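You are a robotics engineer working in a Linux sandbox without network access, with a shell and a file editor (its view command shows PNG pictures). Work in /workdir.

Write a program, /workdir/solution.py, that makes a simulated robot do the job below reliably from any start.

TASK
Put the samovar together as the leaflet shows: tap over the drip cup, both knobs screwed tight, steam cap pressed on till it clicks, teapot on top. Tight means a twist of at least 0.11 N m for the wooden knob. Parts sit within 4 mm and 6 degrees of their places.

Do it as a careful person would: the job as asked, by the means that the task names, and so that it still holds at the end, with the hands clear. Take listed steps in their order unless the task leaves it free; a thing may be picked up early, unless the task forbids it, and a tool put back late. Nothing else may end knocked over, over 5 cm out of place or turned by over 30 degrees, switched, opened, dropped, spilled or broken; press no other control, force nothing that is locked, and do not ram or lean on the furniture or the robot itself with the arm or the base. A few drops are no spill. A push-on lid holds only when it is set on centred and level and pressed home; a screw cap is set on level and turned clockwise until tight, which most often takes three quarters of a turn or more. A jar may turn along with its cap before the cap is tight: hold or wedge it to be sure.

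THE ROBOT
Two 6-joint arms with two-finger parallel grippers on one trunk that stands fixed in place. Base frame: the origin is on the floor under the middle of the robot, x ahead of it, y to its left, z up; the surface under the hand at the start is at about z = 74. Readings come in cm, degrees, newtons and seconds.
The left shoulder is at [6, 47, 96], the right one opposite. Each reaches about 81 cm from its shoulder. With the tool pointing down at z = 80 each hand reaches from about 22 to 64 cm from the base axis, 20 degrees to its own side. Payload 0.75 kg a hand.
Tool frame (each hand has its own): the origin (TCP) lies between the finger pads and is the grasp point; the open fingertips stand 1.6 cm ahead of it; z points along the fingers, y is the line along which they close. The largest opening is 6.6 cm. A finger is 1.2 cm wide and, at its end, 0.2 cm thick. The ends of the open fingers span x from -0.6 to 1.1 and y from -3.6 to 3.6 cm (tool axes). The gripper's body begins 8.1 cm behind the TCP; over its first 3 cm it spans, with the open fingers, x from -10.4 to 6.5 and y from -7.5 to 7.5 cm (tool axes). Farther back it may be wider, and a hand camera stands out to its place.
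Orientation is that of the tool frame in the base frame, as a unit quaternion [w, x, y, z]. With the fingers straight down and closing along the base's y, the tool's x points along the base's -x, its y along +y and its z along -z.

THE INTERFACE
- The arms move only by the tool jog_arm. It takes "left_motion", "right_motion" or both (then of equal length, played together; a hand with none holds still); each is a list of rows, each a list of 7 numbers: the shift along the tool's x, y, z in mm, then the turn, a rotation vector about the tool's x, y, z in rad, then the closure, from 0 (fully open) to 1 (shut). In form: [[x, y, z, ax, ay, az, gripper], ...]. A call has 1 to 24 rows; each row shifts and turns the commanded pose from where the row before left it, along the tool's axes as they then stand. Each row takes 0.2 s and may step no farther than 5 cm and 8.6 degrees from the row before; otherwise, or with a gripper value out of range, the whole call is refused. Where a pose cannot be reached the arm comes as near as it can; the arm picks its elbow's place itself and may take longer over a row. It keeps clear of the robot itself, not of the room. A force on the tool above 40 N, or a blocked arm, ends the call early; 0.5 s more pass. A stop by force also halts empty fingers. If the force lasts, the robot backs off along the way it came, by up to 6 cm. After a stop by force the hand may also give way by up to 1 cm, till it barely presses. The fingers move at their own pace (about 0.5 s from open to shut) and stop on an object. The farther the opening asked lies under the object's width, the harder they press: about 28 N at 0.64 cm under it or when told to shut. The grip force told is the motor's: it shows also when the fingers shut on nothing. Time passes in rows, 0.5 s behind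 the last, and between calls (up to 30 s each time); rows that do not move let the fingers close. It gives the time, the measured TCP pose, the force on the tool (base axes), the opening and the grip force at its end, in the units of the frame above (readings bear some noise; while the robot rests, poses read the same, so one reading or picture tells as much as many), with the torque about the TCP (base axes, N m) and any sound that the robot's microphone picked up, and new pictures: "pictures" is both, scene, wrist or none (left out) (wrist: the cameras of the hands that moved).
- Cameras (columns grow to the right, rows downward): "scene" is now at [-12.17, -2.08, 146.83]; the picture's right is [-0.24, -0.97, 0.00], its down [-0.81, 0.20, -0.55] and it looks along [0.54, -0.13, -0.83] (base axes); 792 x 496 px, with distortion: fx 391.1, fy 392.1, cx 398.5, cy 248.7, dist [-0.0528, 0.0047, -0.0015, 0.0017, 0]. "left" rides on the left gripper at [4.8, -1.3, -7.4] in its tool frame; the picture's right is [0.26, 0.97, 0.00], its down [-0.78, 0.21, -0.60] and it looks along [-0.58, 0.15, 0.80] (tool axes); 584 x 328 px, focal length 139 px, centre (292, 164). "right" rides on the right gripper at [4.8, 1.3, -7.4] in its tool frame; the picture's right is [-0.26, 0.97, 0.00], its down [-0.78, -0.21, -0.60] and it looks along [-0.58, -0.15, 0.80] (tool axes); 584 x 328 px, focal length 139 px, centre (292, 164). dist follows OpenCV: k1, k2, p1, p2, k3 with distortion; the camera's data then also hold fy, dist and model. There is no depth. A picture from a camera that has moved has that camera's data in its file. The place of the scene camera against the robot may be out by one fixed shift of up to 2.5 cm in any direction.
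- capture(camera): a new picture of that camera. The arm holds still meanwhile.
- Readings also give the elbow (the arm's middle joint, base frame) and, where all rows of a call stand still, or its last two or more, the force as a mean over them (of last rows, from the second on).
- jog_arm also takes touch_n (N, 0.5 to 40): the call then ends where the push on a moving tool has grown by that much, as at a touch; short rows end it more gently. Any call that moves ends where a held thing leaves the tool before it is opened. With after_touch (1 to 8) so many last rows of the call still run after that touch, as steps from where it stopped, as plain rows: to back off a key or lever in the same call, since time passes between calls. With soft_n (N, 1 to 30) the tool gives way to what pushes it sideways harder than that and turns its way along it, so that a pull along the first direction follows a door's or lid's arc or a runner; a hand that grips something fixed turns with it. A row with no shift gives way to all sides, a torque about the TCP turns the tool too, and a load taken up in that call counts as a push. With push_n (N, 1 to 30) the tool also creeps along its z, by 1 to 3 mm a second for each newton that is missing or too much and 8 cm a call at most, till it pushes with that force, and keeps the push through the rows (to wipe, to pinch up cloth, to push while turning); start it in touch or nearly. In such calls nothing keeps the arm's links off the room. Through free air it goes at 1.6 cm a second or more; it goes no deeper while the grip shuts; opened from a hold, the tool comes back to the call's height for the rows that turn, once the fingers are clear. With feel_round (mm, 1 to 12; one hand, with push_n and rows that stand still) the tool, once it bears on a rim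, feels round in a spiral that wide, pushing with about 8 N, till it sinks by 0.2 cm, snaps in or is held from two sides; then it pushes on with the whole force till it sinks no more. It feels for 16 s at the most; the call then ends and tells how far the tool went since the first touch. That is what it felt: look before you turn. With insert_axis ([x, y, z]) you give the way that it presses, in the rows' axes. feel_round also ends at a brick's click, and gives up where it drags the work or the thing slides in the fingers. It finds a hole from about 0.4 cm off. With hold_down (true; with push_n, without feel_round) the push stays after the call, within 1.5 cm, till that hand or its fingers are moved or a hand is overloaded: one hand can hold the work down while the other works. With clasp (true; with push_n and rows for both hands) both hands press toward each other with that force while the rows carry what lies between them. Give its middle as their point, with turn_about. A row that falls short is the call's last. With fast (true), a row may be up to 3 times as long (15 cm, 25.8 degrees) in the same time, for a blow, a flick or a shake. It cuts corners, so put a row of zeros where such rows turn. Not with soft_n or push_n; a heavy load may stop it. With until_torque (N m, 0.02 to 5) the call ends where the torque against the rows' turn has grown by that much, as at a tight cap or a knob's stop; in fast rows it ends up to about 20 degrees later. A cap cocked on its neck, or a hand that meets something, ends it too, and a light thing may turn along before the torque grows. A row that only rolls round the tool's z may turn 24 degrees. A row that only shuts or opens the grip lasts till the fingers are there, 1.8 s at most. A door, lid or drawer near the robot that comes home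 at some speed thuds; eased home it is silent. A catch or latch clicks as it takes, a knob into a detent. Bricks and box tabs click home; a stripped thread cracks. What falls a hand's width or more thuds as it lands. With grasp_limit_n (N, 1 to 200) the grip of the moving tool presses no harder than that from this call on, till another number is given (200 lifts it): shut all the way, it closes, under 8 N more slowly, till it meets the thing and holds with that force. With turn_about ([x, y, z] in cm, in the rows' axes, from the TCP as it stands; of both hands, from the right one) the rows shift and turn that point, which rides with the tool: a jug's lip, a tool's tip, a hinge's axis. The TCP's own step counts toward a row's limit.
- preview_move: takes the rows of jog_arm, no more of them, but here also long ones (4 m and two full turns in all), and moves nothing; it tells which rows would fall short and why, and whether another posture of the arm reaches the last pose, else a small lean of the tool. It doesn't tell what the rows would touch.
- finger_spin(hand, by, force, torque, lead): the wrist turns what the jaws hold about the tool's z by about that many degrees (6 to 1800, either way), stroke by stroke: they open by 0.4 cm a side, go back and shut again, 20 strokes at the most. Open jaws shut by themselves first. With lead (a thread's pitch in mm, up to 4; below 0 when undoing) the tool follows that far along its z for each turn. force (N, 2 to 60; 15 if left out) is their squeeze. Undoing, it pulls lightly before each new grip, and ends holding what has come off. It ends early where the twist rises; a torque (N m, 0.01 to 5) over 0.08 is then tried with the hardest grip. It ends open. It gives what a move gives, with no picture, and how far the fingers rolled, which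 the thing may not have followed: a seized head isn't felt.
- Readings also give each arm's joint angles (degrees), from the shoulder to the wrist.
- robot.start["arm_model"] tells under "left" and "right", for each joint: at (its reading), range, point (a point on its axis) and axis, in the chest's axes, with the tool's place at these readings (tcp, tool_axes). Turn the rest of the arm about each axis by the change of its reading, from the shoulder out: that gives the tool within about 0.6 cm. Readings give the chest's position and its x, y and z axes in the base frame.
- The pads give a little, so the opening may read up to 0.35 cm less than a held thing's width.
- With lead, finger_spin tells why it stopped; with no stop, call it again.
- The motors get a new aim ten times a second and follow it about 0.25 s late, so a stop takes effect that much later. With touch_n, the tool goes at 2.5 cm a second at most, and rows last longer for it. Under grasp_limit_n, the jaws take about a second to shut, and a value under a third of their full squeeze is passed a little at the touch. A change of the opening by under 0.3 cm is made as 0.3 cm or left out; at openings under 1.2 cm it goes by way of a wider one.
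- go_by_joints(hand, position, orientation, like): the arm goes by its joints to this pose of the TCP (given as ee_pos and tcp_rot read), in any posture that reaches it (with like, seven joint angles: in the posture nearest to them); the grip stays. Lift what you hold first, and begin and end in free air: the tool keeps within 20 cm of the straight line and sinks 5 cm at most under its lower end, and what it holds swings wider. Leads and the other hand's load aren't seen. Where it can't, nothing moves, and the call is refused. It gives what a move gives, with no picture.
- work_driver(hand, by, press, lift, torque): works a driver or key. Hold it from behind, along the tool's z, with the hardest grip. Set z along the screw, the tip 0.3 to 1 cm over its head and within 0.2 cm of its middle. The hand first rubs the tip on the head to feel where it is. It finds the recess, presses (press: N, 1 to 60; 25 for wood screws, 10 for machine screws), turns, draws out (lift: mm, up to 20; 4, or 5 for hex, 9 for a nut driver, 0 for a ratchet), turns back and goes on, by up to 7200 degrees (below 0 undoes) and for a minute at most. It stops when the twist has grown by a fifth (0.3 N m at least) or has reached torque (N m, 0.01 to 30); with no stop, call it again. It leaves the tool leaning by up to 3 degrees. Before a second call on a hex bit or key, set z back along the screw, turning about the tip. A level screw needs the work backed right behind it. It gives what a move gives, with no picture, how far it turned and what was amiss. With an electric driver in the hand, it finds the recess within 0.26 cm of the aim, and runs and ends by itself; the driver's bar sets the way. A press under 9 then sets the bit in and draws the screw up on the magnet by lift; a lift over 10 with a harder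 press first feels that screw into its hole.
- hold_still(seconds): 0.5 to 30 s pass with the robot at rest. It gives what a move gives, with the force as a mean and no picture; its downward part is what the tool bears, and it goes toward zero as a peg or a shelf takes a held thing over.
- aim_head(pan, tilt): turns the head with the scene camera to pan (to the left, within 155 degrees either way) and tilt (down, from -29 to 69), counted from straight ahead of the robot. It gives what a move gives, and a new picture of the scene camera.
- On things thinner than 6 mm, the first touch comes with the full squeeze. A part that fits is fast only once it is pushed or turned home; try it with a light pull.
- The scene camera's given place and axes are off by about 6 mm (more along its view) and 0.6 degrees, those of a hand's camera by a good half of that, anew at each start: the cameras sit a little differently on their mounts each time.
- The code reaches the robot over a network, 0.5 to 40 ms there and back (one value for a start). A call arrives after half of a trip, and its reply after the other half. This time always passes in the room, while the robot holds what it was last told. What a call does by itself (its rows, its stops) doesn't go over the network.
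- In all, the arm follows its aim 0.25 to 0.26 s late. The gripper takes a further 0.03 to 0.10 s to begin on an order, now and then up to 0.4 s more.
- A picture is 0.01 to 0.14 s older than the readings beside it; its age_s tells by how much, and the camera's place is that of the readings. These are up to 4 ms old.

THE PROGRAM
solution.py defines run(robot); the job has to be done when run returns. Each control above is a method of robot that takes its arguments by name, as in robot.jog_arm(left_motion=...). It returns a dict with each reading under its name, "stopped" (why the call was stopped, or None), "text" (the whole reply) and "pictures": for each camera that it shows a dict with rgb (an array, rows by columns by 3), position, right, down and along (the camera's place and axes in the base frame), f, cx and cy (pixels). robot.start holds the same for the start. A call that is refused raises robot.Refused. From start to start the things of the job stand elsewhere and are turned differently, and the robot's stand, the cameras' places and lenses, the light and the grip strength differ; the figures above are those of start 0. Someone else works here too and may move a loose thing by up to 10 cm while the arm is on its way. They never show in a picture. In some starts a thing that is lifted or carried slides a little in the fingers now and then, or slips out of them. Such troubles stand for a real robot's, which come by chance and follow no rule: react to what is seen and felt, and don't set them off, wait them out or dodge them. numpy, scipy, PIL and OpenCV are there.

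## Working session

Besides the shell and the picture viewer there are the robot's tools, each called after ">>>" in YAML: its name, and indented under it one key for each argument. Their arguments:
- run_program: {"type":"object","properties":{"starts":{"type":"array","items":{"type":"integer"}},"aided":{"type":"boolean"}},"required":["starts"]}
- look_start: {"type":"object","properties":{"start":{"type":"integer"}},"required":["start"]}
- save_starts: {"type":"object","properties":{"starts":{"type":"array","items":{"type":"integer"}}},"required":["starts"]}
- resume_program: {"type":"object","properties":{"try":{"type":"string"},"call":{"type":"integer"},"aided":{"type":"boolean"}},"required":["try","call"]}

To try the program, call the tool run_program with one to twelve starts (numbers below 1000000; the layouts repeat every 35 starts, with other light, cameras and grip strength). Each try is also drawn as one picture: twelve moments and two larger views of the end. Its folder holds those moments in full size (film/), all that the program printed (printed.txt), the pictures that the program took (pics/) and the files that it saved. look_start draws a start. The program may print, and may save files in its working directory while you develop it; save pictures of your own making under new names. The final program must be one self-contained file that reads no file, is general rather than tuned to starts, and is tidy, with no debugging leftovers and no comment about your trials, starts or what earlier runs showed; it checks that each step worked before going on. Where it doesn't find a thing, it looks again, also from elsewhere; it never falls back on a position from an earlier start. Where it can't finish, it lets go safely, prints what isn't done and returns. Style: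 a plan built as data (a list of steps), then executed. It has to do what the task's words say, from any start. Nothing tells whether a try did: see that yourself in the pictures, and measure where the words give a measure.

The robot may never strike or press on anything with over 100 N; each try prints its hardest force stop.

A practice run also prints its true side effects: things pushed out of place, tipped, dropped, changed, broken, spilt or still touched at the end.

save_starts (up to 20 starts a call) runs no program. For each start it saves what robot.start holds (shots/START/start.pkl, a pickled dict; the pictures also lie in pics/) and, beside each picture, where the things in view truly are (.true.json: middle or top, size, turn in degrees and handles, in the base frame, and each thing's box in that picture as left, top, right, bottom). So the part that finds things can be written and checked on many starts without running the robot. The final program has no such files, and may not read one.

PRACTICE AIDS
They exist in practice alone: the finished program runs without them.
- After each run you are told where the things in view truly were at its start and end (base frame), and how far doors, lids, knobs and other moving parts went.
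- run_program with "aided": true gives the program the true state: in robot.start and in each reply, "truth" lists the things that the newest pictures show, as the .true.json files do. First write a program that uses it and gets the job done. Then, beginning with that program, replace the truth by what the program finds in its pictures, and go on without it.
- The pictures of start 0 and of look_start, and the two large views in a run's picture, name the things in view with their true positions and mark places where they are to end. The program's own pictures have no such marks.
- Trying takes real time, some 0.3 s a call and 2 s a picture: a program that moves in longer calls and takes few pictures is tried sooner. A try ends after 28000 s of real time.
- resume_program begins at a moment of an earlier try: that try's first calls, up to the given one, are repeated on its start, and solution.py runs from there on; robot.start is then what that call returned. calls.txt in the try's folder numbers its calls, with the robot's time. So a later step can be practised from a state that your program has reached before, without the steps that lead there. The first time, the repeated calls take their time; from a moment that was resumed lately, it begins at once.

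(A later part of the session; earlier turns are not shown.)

```bash
cd /workdir/dev; cat devhooks.py; cat src/80_rig.py src/82_survey.py
```

```text
import pickle,sys,traceback
np.set_printoptions(precision=2,suppress=True,linewidth=200)
LOG=[];VIEWS=[];TRUTH={}
TN={'samovar foot':'foot','ash pan':'ash pan','iron grate':'grate','samovar urn':'urn','tap key':'tap key','ring lid':'ring lid','wooden knob':'knob','steam cap':'steam cap','samovar crown':'crown','small teapot':'teapot','small teapot lid':'teapot lid','key block':'key block'}
TOFF={'foot':[0,5.9,0],'urn':[0,3.8,0],'teapot':[-.1,0,0]}
TH={'foot':6.2,'ash pan':2,'grate':2.8,'urn':17.8,'tap key':6.3,'ring lid':3.4,'knob':3.6,'steam cap':2.1,'crown':4.5,'teapot':7.9,'teapot lid':3.3,'key block':2.2}
def say(*a):
    with open('say.txt','a') as f: print(f'[{len(LOG)}]',*a,file=f)
def tpose(t):
    n=TN[t['name']]
    if t['tilt']>45: return shift(t['centre'])@turn(Z,t['yaw'])@turn(Y,t['tilt'])@shift(0,0,-TH[n]/2)
    return shift(t['centre'])@turn(Z,t['yaw'])@shift(TOFF.get(n,[0,0,0]))@shift(0,0,-TH[n]/2)
def record(rig,control,arguments):
    r=rig.reply;LOG.append((control,arguments if control!='jog_arm' else None,{**{k:v for k,v in r.items() if k!='arm_model'},'aims':{h:a.aim for h,a in getattr(rig,'arms',{}).items()}}))
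    if r['stopped']: say('STOPPED',control,r['stopped'])
    for l in r['text'].split('\n'):
        if 'sound' in l or 'hear' in l or 'microphone' in l: say('SOUND',l)
def record_shot(rig,shot):
    rig.reply={**rig.reply,**shot};record(rig,'capture',None)
def true_of(rig,name):
    n='knob' if 'knob' in name else name
    c=[t for t in rig.reply.get('truth',[]) if TN.get(t['name'])==n]
    if c: return min(c,key=lambda t:norm(tpose(t)[:3,3]-rig.belief.pose(name)[:3,3]))
def overlay(p,shape,pose,n=300,screens=()):
    half=max(shape.radius,shape.height/2)*1.15+.8
    c=pose[:3,3]+pose[:3,2]*shape.height*.6;o=p.pose[:3,3]
    z=unit(c-o);d=norm(c-o);x=unit(np.cross(p.pose[:3,1],z));y=np.cross(z,x)
    u=np.linspace(-half,half,n);U,V=np.meshgrid(u,u)
    im=cv2.remap(p.rgb,p.project(c+U[...,None]*x+V[...,None]*y).astype(np.float32),None,cv2.INTER_CUBIC)
    im=np.clip(255*(np.maximum(im,0)/255)**.75,0,255).astype(np.uint8)
    P,px,nr,ti=placed_marks(p,shape,pose,screens)
    if len(P):
        off,pl=edge_offsets(p,px,nr,ti,1.5,.7)
        for Q,a,b in zip(P-o,off,pl):
            uv=(np.array([Q@x,Q@y])/(Q@z)*d/half+1)*(n-1)/2
            cv2.circle(im,tuple(np.rint(np.clip(uv,-999,999)*4).astype(int)),5,(0,0,255) if b>.3 and abs(a)<.7 else (255,0,0),-1,cv2.LINE_AA,2)
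    return im
def trace_spot(rig,picture,camera,name,shape,screens,pose,step,share,seen,count,surprise,good):
    t=true_of(rig,name) if name not in HANDS else None
    d=norm(pose[:3,3]-picture.pose[:3,3])
    say('    spot',name.ljust(11),'ok ' if good else 'BAD',f'd{d:.0f} sh{share:.2f} n{seen}/{count} sur{surprise:.1f}',step[:3],np.degrees(step[3:]).round(1),'' if t is None else f"true-fit {tpose(t)[:3,3]-pose[:3,3]} yaw {wrap(t['yaw']-heading(pose[:3,0])):.0f} tilt {t['tilt']}")
    VIEWS.append((len(LOG),name,camera,picture.pose.copy(),pose.copy(),[(n,rig.belief.pose(n)) for n in rig.known if n!=name],good,share))
def dump():
    pickle.dump((LOG,VIEWS),open('log.pkl','wb'))
def true_gap(w,name):
    t=true_of(w,name)
    if not t: return ''
    return f"TRUE z {t['foot_top_z']} c {t['centre']} tilt {t['tilt']} yaw {t['yaw']} belief-err {w.belief.pose(name)[:3,3]-tpose(t)[:3,3]}"
def checkpoint(w,step):
    say('STEP',step.part,'t',w.reply['time'])
    st={k:v for k,v in w.__dict__.items() if k not in ('robot','arms','reply')}
    arms={h:{k:v for k,v in a.__dict__.items() if k not in ('call','belief')} for h,a in w.arms.items()}
    with open(f'ck{len(LOG)}.pkl','wb') as f: pickle.dump(({**st,'belief':w.belief.__dict__,'held':None},arms,step.part),f)
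def restore(robot,path):
    st,arms,part=pickle.load(open(path,'rb'));w=Builder.__new__(Builder);w.__dict__.update(st);w.belief=Belief.__new__(Belief);w.belief.__dict__.update(st['belief'])
    w.robot,w.reply=robot,robot.start;w.arms={h:Arm(h,w.call,w.belief) for h in HANDS}
    for h in HANDS: w.arms[h].__dict__.update(arms[h])
    return w,part
# ---------------------------------------------------------------- rig

PARKED = {hand: solve(hand, shift(26, SHOULDERS[hand][1], 109) @ DOWN) for hand in HANDS}
MODEL_ERROR = spread(.035, .05, .3, .3)
SLIPPED, PUSHED = spread(.6, .6, 6, 6), spread(2, .03, .2, 8)


class Rig:
    """The robot's arms and cameras, and what they have shown so far."""

    def __init__(self, robot):
        self.robot, self.belief, self.reply = robot, Belief(), robot.start
        self.known, self.twins, self.snaps = [], {}, 0
        for hand in HANDS:
            self.belief.read(hand, read_joints(robot.start, hand))
            mount = inv(read_pose(robot.start, hand)) @ Picture(robot.start['pictures'][hand]).pose
            self.belief.enter(hand + ' camera', mount, spread(.3, .35, .25, .25), hand)
        self.arms = {hand: Arm(hand, self.call, self.belief) for hand in HANDS}

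    def call(self, control, **arguments):
        try:
            self.reply = getattr(self.robot, control)(**arguments)
        except self.robot.Refused as refusal:
            raise Trouble(f'a move was refused: {refusal}') from None
        self.snaps += any(sound in (self.reply.get('heard') or '') for sound in ('snap', 'click'))
        for hand in HANDS:
            self.belief.read(hand, read_joints(self.reply, hand))
        record(self, control, arguments)  #dev
        return self.reply

    def things(self, without=()):
        return [(PARTS[name].shape, self.belief.pose(name)) for name in self.known if name not in without]

    def picture(self, source):
        """A new picture of the scene camera or of a hand's, with the robot itself masked."""
        shot = self.robot.capture(camera=source)
        record_shot(self, shot)  #dev
        picture = Picture(shot['pictures'][source], self.belief.pose(source + ' camera'))
        picture.camera = source + ' camera'
        if source in HANDS:
            for hull, side in itertools.product(FINGER_HULLS, (1, -1)):
                corners = apply(self.arms[source].tool, (np.array(hull) + Y * self.reply[source + '_width'] / 2) * [1, side, 1])
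                cv2.fillConvexPoly(picture.free, cv2.convexHull(np.clip(picture.project(corners), -3e3, 3e3).astype(np.int32)), 0)
            picture.free = cv2.erode(picture.free, np.ones((5, 5)))
            picture.free[285:] = 0
        hide_platform(picture)
        balls = [ball for hand in HANDS if hand != source for ball in zip(*arm_balls(hand, self.arms[hand].joints, hand_balls(WIDEST)))]
        return covered(picture, [(Shape(0, [], [(0, 0, radius, -radius, radius)]), shift(middle)) for middle, radius in balls])

    def calibrate(self, hand, data):
        """Learn where a hand's camera sits from a picture of its open fingers."""
        picture = Picture(data)
        picture.camera = hand + ' camera'
        return self.spot(picture, hand, finger_shape(hand), needed=.6)

    def spot(self, picture, name, shape, starts=None, needed=.45, slack=np.zeros((6, 6))):
        """Fit a thing from the best of starts, or near where it is believed, and learn from the fit. None: too little of it shows.

        slack is the covariance of a move that it may have made unnoticed.
        """
        picture.pose, prior = self.belief.pose(picture.camera), self.belief.pose(name)
        screens = self.things([name])
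        count = len(placed_marks(picture, shape, prior, screens)[0])
        if count < 18:
            return None
        doubt = self.belief.relation(name, picture.camera)[1] + slack
        loose = 3 * doubt + 4 * MODEL_ERROR
        pixel = norm(prior[:3, 3] + prior[:3, 2] * shape.height - picture.pose[:3, 3]) / picture.focal[0]
        span, swing = 2.8 * np.sqrt(np.linalg.eigvalsh(doubt[:3, :3])[-1]), 2.3 * np.sqrt(doubt[5, 5])
        pitch = min(5 * pixel / max(shape.radius, 1), .25)
        if not starts and (span > 3 * pixel or swing > pitch):
            yaws = np.degrees(np.arange(-int(swing / pitch), int(swing / pitch) + 1) * pitch)
            starts = [prior] + search(picture, shape, prior, span, yaws, screens, (-.9, 0, .9) if span > 1.5 else (0,), 4)
        fits = [refine(picture, shape, start, prior, loose, screens) for start in starts or [prior]]
        pose, information, share, seen = max(fits, key=lambda fit: fit[2] * min(fit[3], count))
        if shape is LID and seen:
            pose = best_turn(picture, LID_PINS, pose, min(swing + .03, .5), screens)
            pose, information, share, seen = refine(picture, shape, pose, prior, loose, screens, ROUNDS[2:])
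        step = between(prior, pose)
        blur = inv(np.eye(6) + information @ MODEL_ERROR)
        information, pull = blur @ information, blur @ (information + inv(loose)) @ step
        surprise = step @ inv(loose) @ step
        good = bool(share > needed and seen > .6 * count and surprise < 12)
        trace_spot(self, picture, picture.camera, name, shape, screens, pose, step, share, seen, count, surprise, good)  #dev
        if good:
            if slack.any():
                self.belief.loosen(name, slack)
            self.belief.learn(name, picture.camera, information, pull)
        return good

    def weigh_twin(self, picture, name):
        """Gather evidence on whether a part on the table stands as believed or half a turn round."""
        shape, pose = PARTS[name].shape, self.belief.pose(name)
        picture.pose, poses = self.belief.pose(picture.camera), (pose, swung(shape, pose, 180))
        fits = [refine(picture, shape, start, start, spread(.5, .1, 1, 3), self.things([name]))[2:] for start in poses]
        if max(share for share, _ in fits) > .45:
            self.twins[name] += evidence(*fits[0]) - evidence(*fits[1])
            say('    twin', name, self.twins[name])  #dev
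        if self.twins[name] < 0:
            self.belief.enter(name, poses[1], spread(.5, .03, .2, 4))
            self.twins[name] *= -1
        if self.twins[name] > 40:
            del self.twins[name]

    def find(self, picture, name, middle=(50, 0), span=66):
        """Search a picture for a part on the table, and take it up into the belief."""
        part, picture.pose = PARTS[name], self.belief.pose(picture.camera)
        self.known = [other for other in self.known if other != name]
        say('   find', name)  #dev
        found = locate(covered(picture, self.things([name, *self.belief.riders(name)])), tones(picture), part, middle, span)
        if found:
            fitted, resting = found
            faceless = part.turns == ANY_TURN and lean(resting) < 45
            self.belief.enter(name, resting, spread(2, .03, .2, .1 if faceless else 8))
            self.known = [other for other in PARTS if other in self.known or other == name]
            self.spot(picture, name, part.shape, [fitted], needed=.3)
            if part.turns == ONE_WAY or lean(resting) > 45:
                self.twins[name] = 0.
                self.weigh_twin(picture, name)
        return bool(found)

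    def study(self, picture):
        """Learn from all parts in a picture; tells for each whether it is where it was believed."""
        eye, zoom = picture.pose[:3, 3], picture.focal[0] / 139
        reach = {name: norm(self.belief.pose(name)[:3, 3] - eye) / zoom for name in self.known}
        order = sorted(self.known, key=lambda name: reach[name] / PARTS[name].shape.radius ** .5)
        seen = {name: self.spot(picture, name, PARTS[name].shape) for name in order if reach[name] < 25 + 5 * PARTS[name].shape.radius}
        for name, good in seen.items():
            pose = self.belief.pose(name)
            if good is None or self.belief.parents[name]:
                continue
            if not good and vanished(covered(picture, self.things([name])), tones(picture), PARTS[name].shape, pose):
                say('VANISHED', name)  #dev
                seen[name] = self.find(picture, name, pose[:2, 3], 14)
            elif name in self.twins:
                self.weigh_twin(picture, name)
        return seen

    def look(self, source, name=None):
        """Learn from a new picture; tells whether the named part shows, where it was believed or nearby."""
        picture = self.picture(source)
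        good = self.study(picture).get(name)
        if good is not False or name not in self.known:
            return good
        shape, pose, parent = PARTS[name].shape, self.belief.pose(name), self.belief.parents[name]
        if parent in HANDS:
            pivot = self.belief.pose(parent) @ shift(PAD)
            starts = pivot @ turn(Y, range(-32, 33, 4)) @ inv(pivot) @ pose
            swing = between(pose, starts[10])
            slack = 4 * np.outer(swing, swing) + SLIPPED / 4
            return (self.spot(picture, name, shape, needed=.55, slack=SLIPPED)
                    or self.spot(picture, name, shape, list(starts), .55, slack))
        if self.spot(picture, name, shape, needed=.55, slack=SLIPPED if parent else PUSHED):
            return True
        return not parent and self.find(picture, name, pose[:2, 3], 14)
# ---------------------------------------------------------------- survey

# Places of the tool, pointing down, and the headings in which the left hand looks from them; the right one
# takes their mirror images. The second lot serves only while a part is missing.
VANTAGES = [[(31, 22, 100, -90), (40, 32, 101, 0)], [(32, 16, 100, 90), (50, 22, 102, -100), (44, 20, 102, 120), (28, 4, 101, 0)]]
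RESTING_ARM = Shape(50, [], [(0, 0, 17, 0, 50)])


class Surveyor(Rig):
    """Moves the arms through free air, and finds the parts and the table's edges."""

    def __init__(self, robot):
        super().__init__(robot)
        self.table = np.zeros((0, 2))

    def missing(self):
        return [name for name in PARTS if name not in self.known and name != 'leaflet']

    def park(self, hand):
        if abs(self.arms[hand].joints - PARKED[hand]).max() > 5:
            self.go_alone(hand, PARKED[hand])

    def go(self, hand, joints):
        """Bring an arm to these readings on a clear path, with the other arm parked."""
        other = HANDS[hand == 'left']
        self.park(other)
        self.go_alone(hand, joints, [(RESTING_ARM, shift(20, SHOULDERS[other][1], 100))])

    def go_alone(self, hand, joints, extra=()):
        arm, balls = self.arms[hand], hand_balls(self.reply[hand + '_width'])
        held = [name for name in self.belief.riders(hand) if name in self.known]
        for name in held:
            own = shape_balls(PARTS[name].shape)
            balls = np.vstack([balls, np.c_[apply(inv(arm.tool) @ self.belief.pose(name), own[:, :3]), own[:, 3]]])
        errors = self.belief.flaws[hand][LASTING]
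        path = find_path(hand, arm.joints + errors, joints + errors, balls, self.things(held) + list(extra))
        if path is None:
            raise Trouble(f'no clear path for the {hand} arm')
        arm.travel(np.array(path[1:]) - errors)

    def wake(self):
        """Bring the arms out of the head's view, and turn it to the table."""
        for hand in HANDS:
            self.calibrate(hand, self.robot.start['pictures'][hand])
            self.arms[hand].jump(PARKED[hand])
        head = Picture(self.call('aim_head', pan=0, tilt=50)['pictures']['scene'])
        self.belief.enter('scene camera', head.pose, spread(1.3, 1.3, .6, .6))

    def note_leaflet(self, picture):
        picture.pose = self.belief.pose(picture.camera)
        pose = locate_leaflet(picture, tones(picture))
        if pose is not None:
            self.belief.enter('leaflet', pose, spread(1, .1, .1, 2))
            self.known = ['leaflet'] + [name for name in self.known if name != 'leaflet']

    def note_table(self, picture):
        picture.pose = self.belief.pose(picture.camera)
        points = np.vstack([self.table, table_points(picture, tones(picture))])
        self.table = cv2.convexHull(points.astype(np.float32))[:, 0].astype(float)

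    def scan(self, picture):
        self.study(picture)
        for name in self.missing():
            self.find(picture, name)

    def survey(self):
        """Look with the head, then with the hands, till every part is found."""
        first = not len(self.table)
        for hand in HANDS:
            self.park(hand)
        pictures = [self.picture('scene')]
        if first:
            self.note_leaflet(pictures[0])
        self.scan(pictures[0])
        for places, hand in itertools.product(VANTAGES, HANDS):
            side = np.sign(SHOULDERS[hand][1])
            for x, y, z, yaw in places:
                joints = solve(hand, shift(x, y * side, z) @ turn(Z, yaw * side) @ DOWN)
                wanted = self.missing() or first and places is VANTAGES[0]
                if wanted and clearance(*arm_balls(hand, joints, hand_balls(WIDEST)), self.things()) > 3:
                    self.go(hand, joints)
                    pictures.append(self.picture(hand))
                    self.scan(pictures[-1])
                    self.note_table(pictures[-1])
        if first:
            self.note_leaflet(pictures[0])
            self.note_table(pictures[0])
        if self.missing():
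            raise Trouble('not found: ' + ', '.join(self.missing()))
```

```bash
cd /workdir/dev; cat src/85_planner.py
```

```text
# ---------------------------------------------------------------- planner
# A hold is a hand with one of a part's grips. Costs tell how awkward a hold is; inf where it can't be had.

Leg = namedtuple('Leg', 'cost hand grips grip goal final')
NO_LEG = Leg(np.inf, *[None] * 5)
RELAY_COST = 4.
RELAY_WEIGHTS = {'urn': 3, 'tap key': 2, 'ring lid': 1.5}
MOST_TORQUE = 11.2  # N m with which the shoulder still lifts
BORNE_IN_SLIDING = 4.5  # N
STUD_REACH, EASY_REACH = 54., 61.
PLACES = np.random.default_rng(0).uniform((22, -56, -180), (60, 56, 180), (1800, 3))


def reach_costs(hand, tools, rise, opening, load):
    """For an arm that comes straight down to each tool pose."""
    balls, tilts = hand_balls(opening), np.degrees(np.arccos(np.clip(-tools[..., 2, 2], -1, 1)))
    handy = (abs(tools[..., 2, 1]) < .14) & (tilts < 60)
    handy[handy] = (tools[handy][:, 2, :3] @ balls[:, :3].T - balls[:, 3]).min(1, initial=0) + tools[handy][:, 2, 3] > TABLE + .05
    joints = solve(hand, np.array([tools[handy], raised(tools[handy], rise)]))
    slack = leeway(joints).min(0)
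    costs = np.full(tilts.shape, np.inf)
    costs[handy] = (np.where(slack > 3, 2.5 * np.exp(-slack / 7), np.inf) + .5 * (tilts[handy] / 40) ** 2
                    + .2 * (joints[0, :, 3] / 45) ** 2)
    if load > BORNE_IN_SLIDING:
        excess = torques(hand, joints[0], load)[:, 1] - MOST_TORQUE
        costs[handy] += np.where(excess < 0, 3 * np.exp(excess / .4), np.inf)
    return costs


def room_costs(hand, tools, rise, opening, things):
    """For the open hand that comes straight down to each tool pose among things."""
    joints = solve(hand, np.array([raised(tools, height) for height in np.linspace(0, rise, 3)]))
    points, radii = arm_balls(hand, joints, hand_balls(opening))
    gaps = clearance(points, radii, things, False, 2.5).min(0)
    return np.where((gaps > .1) & (clearance(points[0], radii, []) > .05), 3 * np.exp(-gaps / .6), np.inf)


def swing_costs(hand, tools, others):
    """A slanted hand that rolls far between two poses tilts its load on the way, and a heavy one swings in the fingers."""
    roll = solve(hand, tools)[..., 3::2].sum(-1) - solve(hand, others)[..., 3::2].sum(-1)
    tilts = np.degrees(np.arccos(np.clip(-tools[..., 2, 2], -1, 1)))
    return np.where(tilts * (1 - np.cos(np.radians(roll) / 2)) > 13, np.inf, 0)


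def heavy(name):
    return PARTS[name].grips[0].load > BORNE_IN_SLIDING


def carrying_costs(name, poses, other):
    """The costs by pose and hold of carrying a part between each pose and the other one."""
    if not heavy(name):
        return np.zeros((len(poses), 1))
    tools = PARTS[name].grips[0].tools
    return np.hstack([swing_costs(hand, poses[:, None] @ tools, other @ tools) for hand in HANDS])


def holds(name):
    return [(hand, grips, tool) for hand in HANDS for grips in PARTS[name].grips for tool in grips.tools]


def holding_costs(name, poses, things=None, rise=0., most_load=np.inf):
    """The costs by the part's pose, its turn and the hold. Without things, only the reach counts."""
    turned, tables = poses[:, None] @ turn(Z, PARTS[name].turns), []
    for hand, grips in itertools.product(HANDS, PARTS[name].grips):
        tools, height = turned[:, :, None] @ grips.tools, max(rise, grips.rise)
        costs = reach_costs(hand, tools, height, grips.opening, min(grips.load, most_load))
        if things is not None and np.isfinite(costs).any():
            costs[np.isfinite(costs)] += room_costs(hand, tools[np.isfinite(costs)], height, grips.opening, things)
        tables.append(costs)
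    return np.concatenate(tables, -1)


def seating_costs(name, seat, things):
    costs = holding_costs(name, seat[None], things, STEPS[name].depth + 2.5)[0]
    if STEPS[name].finish == 'screw':
        costs[:, [tool[2, 2] > -.999 for _, _, tool in holds(name)]] = np.inf
    return costs


def cheapest_route(stops, ends):
    """The cost, the first hold and the rows of the cheapest way on from row 0.

    For each place, stops holds the costs by hold, and ends the cost of going from there straight to the seat.
    """
    worth = ends
    for _ in range(3):
        arrivals = stops + RELAY_COST + worth[:, None]
        departures = stops + arrivals[1:].min(0)
        worth = np.minimum(ends, departures.min(1))
    rows = [0]
    while worth[rows[-1]] < ends[rows[-1]]:
        rows.append(1 + arrivals[1:, departures[rows[-1]].argmin()].argmin())
    return worth[0], departures[0].argmin(), rows


def make_leg(name, cost, hold, picks, puts, goal, final):
    """The leg with this hold, turned as suits best at its two ends."""
    hand, grips, tool = holds(name)[hold]
    first, last = (PARTS[name].turns[costs[:, hold].argmin()] for costs in (picks, puts))
    return Leg(cost, hand, grips, turn(Z, first) @ tool, goal @ turn(Z, last - first), final)


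def slid(start, end, shares):
    step = between(start, end) * [1, 1, 0, 0, 0, 1]
    return np.array([nudge(start, step * share) for share in shares])


def gaps_to(name, poses, things, enough=4.):
    """How near a part would come to things in each of these poses."""
    balls = shape_balls(PARTS[name].shape)
    return clearance(apply(poses, balls[:, :3]), balls[:, 3], things, False, enough)


def stacked(name, site):
    """Where a part ends if the foot stands at site."""
    step = STEPS[name]
    return site if step.onto is None else stacked(step.onto, site) @ shift(step.seat)


class Planner(Surveyor):
    """Chooses where the samovar is built, and how each part gets there."""

    def __init__(self, robot):
        super().__init__(robot)
        self.site, self.done = None, []

    def loose(self):
        return [name for name in STEPS if name not in self.done]

    def seat(self, name):
        """Where a part is to end, reckoned from what is in place under it."""
        step = STEPS[name]
        if step.onto is None:
            return self.site
        return (self.belief.pose(step.onto) if step.onto in self.done else self.seat(step.onto)) @ shift(step.seat)

    def table_margins(self, points):
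        """How far inside the table's edges, and ahead of the platform, each set of points lies."""
        sides = unit(np.roll(self.table, -1, 0) - self.table)
        inward = np.c_[-sides[:, 1], sides[:, 0]]
        margins = (points[..., :2] @ inward.T - (self.table * inward).sum(1)).min(-1)
        return np.minimum(margins, points[..., 0] - PLATFORM_FRONT).min(-1)

    def standing_costs(self, name, poses):
        """A part's base has to be on the table, and the rest of it had better be over it."""
        points = shape_balls(PARTS[name].shape)[:, :3]
        whole = apply(poses, points)
        firm, ahead = self.table_margins(whole[..., points[:, 1] > -6.5, :]) > 1, whole[..., 0].min(-1) - PLATFORM_FRONT
        costs = .4 * np.maximum(-self.table_margins(whole), 0) + np.maximum(2 - ahead, 0)
        return np.where(firm & (ahead > 1), costs, np.inf)

    def sliding_costs(self, name, goals, room):
        """What it takes to slide a part to each goal and to clear so much room round it."""
        paths = np.array([slid(self.belief.pose(name), goal, np.linspace(.1, 1, 8)) for goal in goals])
        costs = self.standing_costs(name, paths[:, 2:]).max(1)
        costs[norm(goals - self.belief.pose(name), axis=(1, 2)) < .01] = 0
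        for other, (shape, pose) in zip(self.known, self.things()):
            if other != name:
                swept = gaps_to(name, paths, [(shape, pose)]).min(1) < 1.5
                covered = norm(goals[:, :2, 3] - pose[:2, 3], axis=1) < room + shape.radius
                weight = RELAY_WEIGHTS.get(other, 1) if other in self.loose() else 20
                costs += RELAY_COST * weight * (swept | covered & (other not in ('ash pan', 'grate', 'urn', 'leaflet'))) * (shape is not KNOB)
        return costs

    def building_cost(self, site, picks):
        """What it takes to bring all parts onto a foot at this site."""
        cost, things = 0, self.things(STEPS) + [(FOOT, site)]
        for name in list(STEPS)[1:]:
            puts = seating_costs(name, stacked(name, site), things).min(0)
            own_side = np.repeat(np.isfinite(picks[name]).reshape(2, -1).any(1), len(puts) // 2)
            relay = RELAY_COST * (RELAY_WEIGHTS.get(name, 1) + ~own_side * (.8 if 'knob' in name else .2)) + min(picks[name].min(), 5)
            cost += (np.minimum(picks[name], relay) + puts).min()
            things = things + [(PARTS[name].shape, stacked(name, site))]
            if np.isinf(cost):
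                break
        return cost

    def pair_knobs(self, site):
        """Give each knob the stud on its side."""
        knobs = [step.part for step in PLAN if step.finish == 'screw' and step.part in self.loose()]
        sides = np.array([(self.belief.pose(name)[1, 3], stacked(name, site)[1, 3]) for name in knobs])
        if len(knobs) == 2 and np.diff(sides, axis=0).prod() < 0:
            self.belief.swap(*knobs)

    def choose_site(self):
        """Choose the place for the foot at which all can be done with the least ado. False: it stands there."""
        start = self.belief.pose('foot')
        grid = np.array(list(itertools.product(np.arange(27, 52.), np.arange(-24, 25., 2), range(-165, 166, 15))))
        sites = np.vstack([start[None], placed_at(grid + [0, 0, heading(start[:3, 0])], UPRIGHT)])
        shoulders = np.array([SHOULDERS[hand][:2] for hand in HANDS])
        reaches = norm(apply(sites, np.c_[STUDS + [SOCKET], [0] * 3])[..., None, :2] - shoulders, axis=-1).min(-1)
        effort = np.r_[0, 5 + norm(grid[:, :2] - start[:2, 3], axis=1) / 10 + abs(grid[:, 2]) / 9]
        effort += np.exp((reaches - STUD_REACH - [0, 0, 4]) / .7).sum(1)
        guess = self.standing_costs('foot', sites)
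        for name in list(STEPS)[1:]:
            shoulder = shoulders[norm(shoulders - self.belief.pose(name)[:2, 3], axis=1).argmin()]
            excess = norm(sites[:, :2, 3] - shoulder, axis=1) - EASY_REACH + 4 * (name == 'urn')
            guess += np.clip(excess / 2, 0, RELAY_COST) * RELAY_WEIGHTS.get(name, 1)
        best = np.union1d(np.argsort(effort + guess)[:400], 0)
        guess[best] -= self.standing_costs('foot', sites[best]).clip(0, 99)
        effort[best] += self.sliding_costs('foot', sites[best], 13)
        self.pair_knobs(start)
        picks = {name: holding_costs(name, self.belief.pose(name)[None], self.things(STEPS))[0].min(0) for name in STEPS}
        costs = {}
        for k in [0, *best[np.argsort((effort + guess)[best])][:60]]:
            if len(costs) < 14 or np.isinf(min(costs.values())):
                costs[k] = effort[k] + self.building_cost(sites[k], picks)
        if np.isinf(min(costs.values())):
            raise Trouble('no place on the table is fit to build on')
        self.site = sites[min(costs, key=costs.get)]
        self.pair_knobs(self.site)
        return min(costs, key=costs.get) > 0

    def lifting_place(self, name):
        """A place nearby from which a heavy part can be lifted; None if it can be where it stands."""
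        if not heavy(name):
            return None
        start = self.belief.pose(name)
        steps = np.array([(0, 0, 0)] + list(itertools.product(range(-12, 1, 2), range(-8, 9, 2), [0])))
        goals = np.array([shift(step) @ start for step in steps])
        costs = holding_costs(name, goals).min((1, 2))
        costs[1:] += 2 + norm(steps[1:], axis=1) / 10 + self.sliding_costs(name, goals[1:], -np.inf)
        return goals[costs.argmin()] if costs.argmin() else None

    def spots(self, name):
        """Free places on the table for a part, standing upright or as it rests now, and what speaks against each."""
        pose = self.belief.pose(name)
        poses = placed_at(PLACES, UPRIGHT)
        if lean(pose) > 30:
            poses[::3] = placed_at(PLACES[::3], shift(-pose[:2, 3], 0) @ pose)
        margins = self.table_margins(apply(poses, shape_balls(PARTS[name].shape)[:, :3]))
        gaps = np.minimum(gaps_to(name, poses, self.things([name]), 8), margins)
        costs = 2 * np.exp(-gaps / 3) + norm(poses[:, :3, 3] - pose[:3, 3], axis=1) / 150
        return poses[gaps > 2][:400], costs[gaps > 2][:400]

    def next_leg(self, name, without=(), keep_clear=()):
        """The first leg of the cheapest way to a part's seat.

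        The last leg is planned for the time when the part's turn comes, and starts outside keep_clear.
        """
        earlier = list(itertools.takewhile(lambda other: other != name, self.loose()))
        built = [(PARTS[other].shape, self.seat(other)) for other in earlier]
        now, then = self.things([name, *without]), self.things([name, *without, *earlier]) + built
        puts = seating_costs(name, self.seat(name), self.things(self.loose()) + built if earlier else now)

        def last_legs(poses, costs):
            gaps = gaps_to(name, poses, built + list(keep_clear))[:, None]
            crowding = np.where(gaps > 1.2, 3 * np.exp((1.2 - gaps) / .7), np.inf)
            return costs.min(1) + carrying_costs(name, poses, self.seat(name)) + puts.min(0) + crowding

        start = self.belief.pose(name)[None]
        picks = holding_costs(name, start, then)
        direct = last_legs(start, picks).min()
        last = make_leg(name, direct, last_legs(start, picks).argmin(), picks[0], puts, self.seat(name), True)
        if direct < RELAY_COST + puts.min() + 2 or np.isinf(puts.min()):
            return last if np.isfinite(direct) else NO_LEG
        spots, drawbacks = self.spots(name)
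        spots, drawbacks = np.vstack([start, spots]), np.r_[0, drawbacks]
        stops = holding_costs(name, spots) + drawbacks[:, None, None] / 2
        ends, unsure, rows = last_legs(spots, stops).min(1), set(range(len(spots))), [0]
        swings = carrying_costs(name, spots, start)
        while unsure & set(rows):
            for row in unsure & set(rows):
                stops[row] = holding_costs(name, spots[row, None], now)[0] + drawbacks[row] / 2
                ends[row] = last_legs(spots[row, None], holding_costs(name, spots[row, None], then) + drawbacks[row] / 2).min()
                unsure.remove(row)
            cost, hold, rows = cheapest_route(stops.min(1) + swings, ends)
        if len(rows) > 1:
            return make_leg(name, cost, hold, stops[0], stops[rows[1]], spots[rows[1]], False)
        return last if np.isfinite(direct) else NO_LEG

    def slide_leg(self, name, goal, without=()):
        """The leg that slides a part as far toward a goal as one grip allows."""
        start, around = self.belief.pose(name), self.things([name, *without])
        for share in (1, .7, .5, .3):
            path = slid(start, goal, np.linspace(0, share, 5))
            worst = holding_costs(name, path, around, most_load=BORNE_IN_SLIDING).max(0)
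            if worst.min() < 6:
                break
        return make_leg(name, worst.min(), worst.argmin(), worst, worst, path[-1], share == 1)

    def leg_aside(self, name, leg):
        """The leg to a free place on the table for a part that is in the hand."""
        spots, costs = self.spots(name)
        tools = spots @ leg.grip
        costs += reach_costs(leg.hand, tools, leg.grips.rise, leg.grips.opening, leg.grips.load)
        if heavy(name):
            costs += swing_costs(leg.hand, tools, self.arms[leg.hand].tool)
        near = np.isfinite(costs)
        if near.any():
            costs[near] += room_costs(leg.hand, tools[near], leg.grips.rise, leg.grips.opening, self.things([name]))
        if np.isinf(costs.min(initial=np.inf)):
            raise Trouble(f'no room to put the {name} down')
        return leg._replace(goal=spots[costs.argmin()], final=False)

    def blocker(self, name, plan):
        """A loose part that has to go before plan(without) finds a leg for this one, if there is any."""
        here = self.belief.pose(name)[:3, 3]
        others = sorted(set(self.loose()) - {name, 'foot'},
                        key=lambda other: norm(self.belief.pose(other)[:3, 3] - here) - PARTS[other].shape.radius)
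        for count, other in enumerate(others[:4], 1):
            if np.isfinite(plan(others[:count]).cost):
                return other
        return None
```

```bash
cd /workdir/dev; cat src/60_belief.py; sed -n 1,116p src/50_parts.py | cut -c1-200; (bash pp.sh > /tmp/pp.txt 2>&1 &) ; cat pp.sh
```

```text
# ---------------------------------------------------------------- belief

# An arm's flaws: lasting and passing joint errors (degrees), give under its own weight and
# under a newton of load, and errors of its mount and links.
FLAWS = np.r_[1, 1, 1, 1.8, 1.8, 2.2, .12, .12, .12, .2, .2, .2, .1, .1, .4, .015, .02, .08, .12, .12, .12, .15, .12, .12]
LASTING, PASSING, GIVE, BUILD = slice(0, 6), slice(6, 12), slice(12, 18), slice(18, 24)


class Belief:
    """A Kalman filter over the arms' flaws and the poses of things, each of which may ride on another."""

    def __init__(self):
        self.doubt = np.zeros((0, 0))
        self.slots, self.parents, self.offsets, self.joints = {}, {}, {}, {}
        self.flaws = {hand: np.zeros(len(FLAWS)) for hand in HANDS}
        self.loads = dict.fromkeys(HANDS, 0.)
        for hand in HANDS:
            self.reserve(hand, np.diag(FLAWS ** 2))

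    def reserve(self, name, doubt):
        if name not in self.slots:
            self.slots[name] = slice(len(self.doubt), len(self.doubt) + len(doubt))
            self.doubt = np.pad(self.doubt, (0, len(doubt)))
        slot = self.slots[name]
        self.doubt[slot] = self.doubt[:, slot] = 0
        self.doubt[slot, slot] = doubt

    def enter(self, name, offset, doubt, parent=None):
        self.reserve(name, doubt)
        self.parents[name], self.offsets[name] = parent, offset

    def swap(self, name, other):
        for table in (self.slots, self.parents, self.offsets):
            table[name], table[other] = table[other], table[name]

    def riders(self, name):
        """All that rides on a thing, and on that in turn."""
        return [rider for child, parent in self.parents.items() if parent == name for rider in [child, *self.riders(child)]]

    def loosen(self, name, doubt):
        """Allow for a move of a thing, whose covariance is given in base axes."""
        axes = np.kron(np.eye(2), self.pose(self.parents[name])[:3, :3])
        self.doubt[self.slots[name], self.slots[name]] += axes.T @ doubt @ axes

    def read(self, hand, joints):
        """Take new joint readings; the passing errors fade with the way gone."""
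        way = abs(joints - self.joints.get(hand, joints))
        kept = np.exp(-(way + way.mean()) / 25)
        rows = np.arange(len(self.doubt))[self.slots[hand]][PASSING]
        self.doubt[rows] *= kept[:, None]
        self.doubt[:, rows] *= kept
        self.doubt[rows, rows] += (1 - kept ** 2) * FLAWS[PASSING] ** 2
        self.flaws[hand][PASSING] *= kept
        self.joints[hand] = joints

    def tool(self, hand, joints):
        """The true pose of the tool at these readings, and its nudge for each flaw."""
        flaws = self.flaws[hand]
        frames = chain(hand, joints + flaws[LASTING] + flaws[PASSING])
        turns, lever = jacobian(frames), frames[-1][:3, 3] - SHOULDERS[hand]
        give = (turns * -turns[2] / [1, .3, .3, 1, .15, 1])[:, [1, 2, 4]]
        give = np.hstack([give, give * self.loads[hand]])
        build = np.zeros((6, 6))
        build[:3] = np.c_[np.eye(3), np.radians(np.cross(X, lever)), frames[1][:3, 2], frames[2][:3, 2]]
        build[3, 3] = np.radians(1)
        return nudge(frames[-1], give @ flaws[GIVE] + build @ flaws[BUILD]), np.hstack([turns, turns, give, build])

    def readings_for(self, hand, tool):
        """The joint readings at which the tool truly has this pose."""
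        errors, wanted = self.flaws[hand][LASTING] + self.flaws[hand][PASSING], tool
        for _ in range(3):
            joints = solve(hand, wanted) - errors
            wanted = nudge(chain(hand, joints + errors)[-1], between(self.tool(hand, joints)[0], tool))
        return joints

    def pose(self, name):
        if name is None:
            return np.eye(4)
        if name in HANDS:
            return self.tool(name, self.joints[name])[0]
        return self.pose(self.parents[name]) @ self.offsets[name]

    def slopes(self, name, origin):
        """How the state's errors move a thing, as a nudge about origin."""
        if name is None:
            return np.zeros((6, len(self.doubt)))
        if name in HANDS:
            out, (pose, own) = self.slopes(None, origin), self.tool(name, self.joints[name])
        else:
            parent = self.pose(self.parents[name])
            out, pose = self.slopes(self.parents[name], origin), parent @ self.offsets[name]
            own = np.kron(np.eye(2), parent[:3, :3])
        out[:, self.slots[name]] += np.vstack([own[:3] + np.cross(own[3:].T, origin - pose[:3, 3]).T, own[3:]])
        return out

    def relation(self, name, other):
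        """The slopes of a thing's pose against another's, and its doubt."""
        origin = self.pose(name)[:3, 3]
        slopes = self.slopes(name, origin) - self.slopes(other, origin)
        return slopes, slopes @ self.doubt @ slopes.T

    def hang(self, name, parent):
        """Let a thing ride on another from now on."""
        frame, change = self.pose(parent), np.eye(len(self.doubt))
        change[self.slots[name]] = np.kron(np.eye(2), frame[:3, :3].T) @ self.relation(name, parent)[0]
        self.doubt = change @ self.doubt @ change.T
        self.offsets[name], self.parents[name] = inv(frame) @ self.pose(name), parent

    def learn(self, name, other, information, pull):
        """Take a measurement of a thing against another, as its information and that times the nudge found."""
        slopes, doubt = self.relation(name, other)
        gain = self.doubt @ slopes.T @ inv(np.eye(6) + information @ doubt)
        self.doubt = self.doubt - gain @ information @ slopes @ self.doubt
        self.doubt = (self.doubt + self.doubt.T) / 2
        change = gain @ pull
        for hand in HANDS:
            self.flaws[hand] += change[self.slots[hand]]
        for thing, offset in self.offsets.items():
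            self.offsets[thing] = nudge(offset, change[self.slots[thing]])

    def gauge(self, name, other, point, way, by, error):
        """Take it as known, within error, that a point of a thing lies farther along a way than believed."""
        slopes = np.r_[way, np.cross(point - self.pose(name)[:3, 3], way)] / error
        self.learn(name, other, np.outer(slopes, slopes), slopes * by / error)

    def pin(self, name, other, pose, doubt):
        """Take it as known, within doubt, that a thing has this pose while the other is where it is believed."""
        self.learn(name, other, inv(doubt), inv(doubt) @ between(self.pose(name), pose))
# ---------------------------------------------------------------- parts
# A part's origin is the middle of its underside. The tap, the drip cup and the steam nipple lie toward -y.

STUDS = [(6.2, 0), (-6.2, 0)]
NIPPLE = (0, -5.8)
SOCKET = (0, -12.25)


class Shape:
    """What a part looks like (marks, opaque drums) and what room it takes (solid drums, with a bore)."""

    def __init__(self, height, edges, solid, opaque=(), outlines=lambda eye: [], screen=None):
        self.height = height
        self.edges = edges
        self.outlines = outlines
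        self.opaque = opaque
        self.solid = np.array([(*drum, -9)[:6] for drum in solid], float)
        self.screen = screen or [(x, y, radius + .1, low, high) for x, y, radius, low, high, _ in self.solid]
        self.radius = (np.hypot(*self.solid[:, :2].T) + self.solid[:, 2]).max()

    def marks(self, eye):
        return np.vstack(self.edges + self.outlines(eye))


def plate_edges():
    sides = [turn(Z, angle)[:3, :3] for angle in (0, 90, 180, 270)]
    return ([line(side @ [-6, 6, 1.68], side @ [6, 6, 1.68], side @ Y, WARM) for side in sides[:2] + sides[3:]]
            + [line([s * 2.4, -6, 1.68], [s * 6, -6, 1.68], -Y, WARM) for s in (1, -1)]
            + [line([s * 2.04, -7, 1.32], [s * 2.04, -12.5, 1.32], s * X, WARM) for s in (1, -1)])


def urn_outline(eye):
    handles = [rod([s * 11.63, -2.2, 10.47], [s * 11.63, 2.2, 10.47], .87, WARM, eye) for s in (1, -1)]
    pipes = [rod([0, y0, z0], [0, y1, z1], .5, WARM, eye) for y0, z0, y1, z1 in ((-8.6, 5, -10.8, 5), (-15.1, 4, -15.2, 2.4))]
    return handles + pipes + [outline([(1.08, 3.7), (1.14, 6.3)], WARM, eye, shift(SOCKET, 0), ends=False)]


def key_outline(eye):
    bow = [(.8, 3.05), (1.6, 4.33), (1.46, 5.64), (0, 6.3)]
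    rows = [outline([(.45, 0), (.6, 2.4), (.9, 2.45), (.9, 2.75)], WARM, eye)]
    for side, face, ((x0, z0), (x1, z1)) in itertools.product((1, -1), (Y, -Y), zip(bow, bow[1:])):
        start, end = np.array([side * x0, 0, z0]) + .27 * face, np.array([side * x1, 0, z1]) + .27 * face
        rim = unit(np.array([side * (z1 - z0), 0, x0 - x1]))
        if (eye - start) @ rim * ((eye - start) @ face) < 0:
            rows.append(line(start, end, rim + face, WARM, pitch=.25))
    return rows


def knob_outline(eye):
    rows = outline([(1.03, 0), (1.02, 1.15), (1.25, 1.6), (1.26, 3.05), (.68, 3.6)], BROWN, eye)
    rows[rows[:, 2] < .1, 12] = WARM
    return [rows]


def teapot_outline(eye):
    body = [(2.8, .3), (3.7, 1.2), (4.25, 2.4), (4.63, 3.7), (4.46, 5), (3.92, 6.1), (3.4, 6.8)]
    rods = [((4.9, 3.7), (5.9, 4.4), .7), ((6.3, 5.8), (7.25, 7.5), .43), ((-5.15, 6.5), (-6.35, 6.25), .42),
            ((-6.9, 4.8), (-7.05, 5.55), .42)]
    return [outline(body, BRIGHT, eye, ends=False)] + [rod([x0, 0, z0], [x1, 0, z1], radius, BRIGHT, eye)
                                                        for (x0, z0), (x1, z1), radius in rods]


FOOT = Shape(
    6.2, plate_edges() + [ring(4.25, 6.2, WARM, -1), ring(4.2, 6.2, BRIGHT, 1), ring(3.6, 6.2, DARK),
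                          ring(2.66, 3.02, WARM, at=(0, -15.15))],
    [(0, 0, 4.25, 3.8, 6.2, 3.55), (0, 0, 4.25, 1.7, 3.8, 2.8), (0, 0, 6.3, 0, 1.7), (0, -8, 2.4, .8, 1.4),
     (0, -11.5, 2.4, .8, 1.4), (0, -15.15, 2.7, 0, 3.1)] + [(x, y, 2.2, 0, 1.7) for x in (-4.4, 4.4) for y in (-4.4, 4.4)],
    opaque=[(0, 0, 3.4, 1.8, 6.1), (0, 0, 4.1, 1.8, 5.5), (0, -15.15, 2.3, 1.5, 2.8)])
PAN = Shape(
    2., [ring(2.6, 2, BRIGHT), ring(2.39, 2, DARK), ring(.53, 2, BRIGHT)],
    [(0, 0, 2.6, 0, 2, 2.35), (0, 0, 2.6, 0, .25), (0, 0, .55, 0, 2)], screen=[(0, 0, 2.7, 0, 2)])
GRATE = Shape(
    2.8, [ring(3.35, .3, DARK, -1), ring(3.35, 0, DARK, 1)],
    [(0, 0, 3.35, 0, .35), (0, 0, .6, 0, 2.8)], opaque=[(0, 0, .7, 0, 2.8)])
URN = Shape(
    17.8, [ring(8.05, 12.96, WARM, -1), ring(7.45, 12.96, DARK), ring(2.47, 17.8, BRIGHT), ring(2.1, 17.8, DARK),
           ring(1.16, 6.5, WARM, at=SOCKET), ring(.67, 6.5, DARK, at=SOCKET)],
    [(0, 0, 8.4, 4, 13), (0, 0, 6.8, 1.5, 4), (0, 0, 3.4, 0, 1.5), (0, 0, 2.4, 13, 17.8, 2.1), (0, -9.5, 1.2, 4.4, 5.6),
     (*SOCKET, 1.15, 3.5, 6.5), (0, -14, .7, 4.2, 5.5), (0, -15.1, .6, 2.2, 5)]
    + [(s * x, y, 1.3, 7.5, top) for s in (1, -1) for x, top in ((9.4, 9.5), (11.3, 11.4)) for y in (-2.2, 0, 2.2)],
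    opaque=[(0, 0, 2.05, 3, 17.7), (0, 0, 7.3, 2, 12.8), (0, 0, 8., 5, 11.5)],
    outlines=urn_outline)
KEY = Shape(
    6.3, [], [(0, 0, .6, 0, 2.4), (0, 0, .9, 2.4, 2.8)] + [(x, 0, .35, 3 + abs(x), 6.3 - abs(x) / 2) for x in np.arange(-1.25, 1.3, .5)],
    opaque=[(0, 0, .8, 2.5, 2.7)], outlines=key_outline, screen=[(0, 0, .9, 0, 3), (0, 0, 1.6, 3, 6.3)])
LID = Shape(
    3.4, [ring(8.1, .9, WARM), ring(7.56, 1, LINE), ring(3.97, 1, LINE), ring(2.55, 3.4, DARK), ring(.27, 1.84, DARK, at=NIPPLE)],
    [(0, 0, 8.1, 0, 1, 2.55), (0, 0, 2.95, 1, 3.4, 2.55), (*NIPPLE, .5, 1, 1.9)] + [(*at, .3, 1, 1.7) for at in STUDS],
    opaque=[(0, 0, 2.45, 1, 3.3), (0, 0, 2.9, 1.1, 2.9)],
    outlines=lambda eye: [outline([(.29, 1.), (.29, 1.75)], COOL, eye, shift(at, 0)) for at in STUDS])
LID_PINS = Shape(3.4, LID.edges[-1:], LID.solid, LID.opaque, LID.outlines)
KNOB = Shape(
    3.6, [ring(1.05, .13, GLINT, 1)], [(0, 0, 1.05, 0, 1.3), (0, 0, 1.25, 1.3, 3.6)],
    opaque=[(0, 0, .95, .05, 1.6), (0, 0, 1.18, 1.65, 3.05)], outlines=knob_outline)
CAP = Shape(
    2.1, [ring(.95, 1.59, BRIGHT, 1)], [(0, 0, .95, 0, 2.1)],
    outlines=lambda eye: [outline([(.92, 0), (.95, 1.59), (.43, 2.1)], WARM, eye)])
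CROWN = Shape(
    4.5, [ring(4.25, 4.5, WARM), ring(2.57, 3.19, DARK)],
    [(0, 0, 4.25, 3.2, 4.5, 4.05), (0, 0, 4.25, 2.8, 3.2, 2.55), (0, 0, 2.9, 0, 2.8, 2.55)],
    screen=[(0, 0, 4.35, 2.8, 4.5), (0, 0, 3, 0, 2.8)])
TEAPOT = Shape(
    7.9, [ring(2.78, 7.95, BRIGHT, -1), ring(2.25, 7.88, DARK, 1), ring(2.33, 6.9, DARK, -1)],
    [(0, 0, 4.55, 2, 5.4), (0, 0, 3.4, 0, 2), (0, 0, 3.7, 5.4, 6.3), (0, 0, 2.7, 6.3, 7.9, 2.24), (5.3, 0, 1, 2.5, 4.5),
     (6.8, 0, 1.1, 4, 7.8), (-4.8, 0, .9, 2.4, 6.9), (-6.5, 0, 1, 2.8, 6.9)],
    opaque=[(0, 0, 1.9, 1, 6), (0, 0, 4.2, 2.6, 5.2)], outlines=teapot_outline)
TEAPOT_LID = Shape(
    3.3, [ring(2.8, .7, BRIGHT, -1), ring(2.8, .6, BRIGHT, 1), ring(2.59, .87, LINE, 1)],
    [(0, 0, 2.1, 0, .6), (0, 0, 2.8, .6, 1), (0, 0, 1.8, 1, 1.5), (0, 0, .78, 1.5, 3.3)], opaque=[(0, 0, .8, 1.5, 3.3)])
BLOCK = Shape(
    2.2, [line(side @ [-a, b, 2.2], side @ [a, b, 2.2], side @ Y, WARM, -side @ Y)
          for side, a, b in [(turn(Z, angle)[:3, :3], *((3, 2), (2, 3))[angle // 90 % 2]) for angle in (0, 90, 180, 270)]],
    [(x, 0, 2.5, 0, 2.2) for x in (-1.3, 1.3)])
LEAFLET = Shape(
    27., [np.zeros((0, 13))], [(x, y, radius, bottom, top) for y, radius, bottom, top in ((0, 10.5, 0, 9), (1, 7.5, 9, 18), (2, 4.5, 18, 27))
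                               for x in np.linspace(radius - 22, 22 - radius, 7)] + [(x, -7, 3.5, 0, 9) for x in (-19, 19)])
export OMP_NUM_THREADS=1 OPENBLAS_NUM_THREADS=1; (python3 paper.py $1 $(seq 0 2 34) > /tmp/p0 2>/tmp/e0 & python3 paper.py $1 $(seq 1 2 34) > /tmp/p1 2>/tmp/e1; wait); sort -n /tmp/p0 /tmp/p1 | cut -c1-330; tail -n 4 /tmp/e0 /tmp/e1
```

```bash
cd /workdir/runs; f(){ awk -v a=$2 -v b=$3 '{n=substr($1,2,length($1)-2)+0; if(n>=a&&n<=b)print}' $1/say.txt | grep -v "inch" | sed -E 's/TRUE z \[[^]]*\] //; s/ +/ /g; s/\[ /[/g' | grep -vE "spot (${4:-zzz})" | cut -c1-190; }; f 024_start70 268 300 "leaflet|key block|teapot|crown|steam|first|second|tap key|ring lid|grate|ash"; echo; f 024_start72 343 372 "leaflet|key block|teapot|crown|steam|first|second|tap key|grate|ash|foot"
```

```text
[269] spot urn ok d26 sh0.71 n209/210 sur0.2 [0.02 0.05 0.06] [0.1 0.1 -0. ] true-fit [-0.64 0.21 -0.08] yaw 1 tilt 0
[271] pick urn left miss [0.05 -0.04 0. 0. 0. 0. ] [-16.23 23.83 92.46 36.42 56.56 -82.28] c [56.3, 39.6, 82.9] tilt 0 yaw 20.0 belief-err [0.62 -0.26 0.02]
[273] width 4.99
[275] STOPPED jog_arm stopped in row 5 (left hand): the held thing left the tool; the commanded pose is now the measured one
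[275] TROUBLE the left arm was stopped: stopped in row 5 (left hand): the held thing left the tool; the commanded pose is now the measured one
[277] STEP urn t 459.9
[280] spot foot ok d87 sh0.78 n274/274 sur0.2 [0.01 -0.02 -0.05] [0.1 0.1 0.1] true-fit [-0.66 -0.04 0.07] yaw -0 tilt 0
[280] find urn
[280] locate 0.68 0.61 [55.65 43.4 73.95]
[280] spot urn ok d108 sh0.61 n334/334 sur0.6 [0.13 0.06 -0.14] [-0.1 0.3 -0.2] true-fit [-0.87 -0.08 0.14] yaw -1 tilt 0
[280] twin urn 50.22753393115964
[280] LEG urn left cost 1.2 True [56. 43. 74.] -> [38. 0. 79.] yaw -91 lean 0 tilt 30
[283] spot foot ok d29 sh0.68 n149/148 sur0.3 [0.05 -0.04 0.01] [0.2 -0.3 0.1] true-fit [-0.69 -0. 0.01] yaw -0 tilt 0
[287] spot urn ok d29 sh0.73 n229/232 sur0.3 [-0.13 -0.15 0.03] [-0.1 0. 0.1] true-fit [-0.65 0.1 -0.03] yaw -1 tilt 0
[289] spot urn ok d26 sh0.72 n208/209 sur0.4 [-0. -0.07 0.07] [0.1 -0.1 -0.1] true-fit [-0.71 0.08 -0.08] yaw -1 tilt 0
[290] pick urn left miss [-0.01 -0.02 -0.12 0. 0. -0. ] [-16.17 24.31 91.45 36.39 58.06 -83.7 ] c [56.2, 39.8, 82.9] tilt 0 yaw 20.0 belief-err [0.7 -0.03 0.01]
[292] width 4.97
[295] spot urn ok d23 sh0.58 n156/156 sur0.1 [0.01 0.02 0.04] [0.2 0.1 0. ] true-fit [-0.63 0.03 0.02] yaw -1 tilt 0
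[295] in hand [0.02 -0.04 0. 0.1 0.01 -0.08] c [56.3, 39.9, 85.8] tilt 0 yaw 20.0 belief-err [0.62 -0.04 -0.03]
[299] spot urn ok d23 sh0.62 n156/154 sur0.1 [0.03 -0.02 -0. ] [-0. -0.3 0. ] true-fit [-0.59 0.08 -0.03] yaw -0 tilt 0

[343] spot ring lid ok d13 sh0.84 n270/270 sur0.1 [0. -0. 0.03] [0. -0.1 0. ] true-fit [-0.01 -0.18 -0.03] yaw -1 tilt 0
[344] pick ring lid right miss [0.02 0.03 -0.13 0. -0. 0. ] [23.6 40.73 88.35 24.26 41.95 -72.12] c [50.8, -21.4, 75.7] tilt 0 yaw -88.0 belief-err [0. 0.18 0. ]
[346] width 5.8
[348] STOPPED jog_arm stopped in row 5 (right hand): the held thing left the tool; the commanded pose is now the measured one
[348] TROUBLE the right arm was stopped: stopped in row 5 (right hand): the held thing left the tool; the commanded pose is now the measured one
[350] STEP ring lid t 624.5
[353] spot urn ok d84 sh0.80 n301/293 sur0.9 [0.02 0.04 -0.03] [0. -0.5 0.3] true-fit [0.01 -0.03 0.02] yaw -1 tilt 0
[353] find ring lid
[353] locate 0.89 0.82 [50.95 -21.23 74.02]
[353] spot ring lid ok d98 sh0.82 n273/273 sur0.1 [0. -0. 0.02] [0.2 0.1 -0. ] true-fit [0.05 -0.16 -0.02] yaw -0 tilt 0
[353] twin ring lid 16.96532559212325
[353] LEG ring lid right cost 1.3 True [51. -21. 74.] -> [38. -0. 92.] yaw -88 lean 0 tilt 20
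[356] spot urn ok d28 sh0.62 n195/198 sur0.5 [-0.06 0.12 0.06] [0.5 0.1 -0.2] true-fit [0.1 -0.12 -0.06] yaw -0 tilt 0
[361] spot ring lid ok d16 sh0.85 n291/290 sur0.5 [-0.05 0.02 0.02] [0.1 -0.4 0.2] true-fit [0.09 -0.18 -0.02] yaw -0 tilt 0
[361] twin ring lid 33.95878045163096
[363] spot ring lid ok d13 sh0.85 n272/272 sur0.1 [-0. -0. 0.02] [0.1 -0.2 0.1] true-fit [0.07 -0.16 -0.03] yaw -0 tilt 0
[363] twin ring lid 44.11061608738501
[368] pick ring lid right miss [-0.04 -0.04 -0.04 -0. 0. 0. ] [23.56 41.09 87.91 24.36 41.9 -72.07] c [51.0, -21.4, 75.7] tilt 0 yaw -88.0 belief-err [-0.08 0.16 0.01]
[370] width 5.8
```

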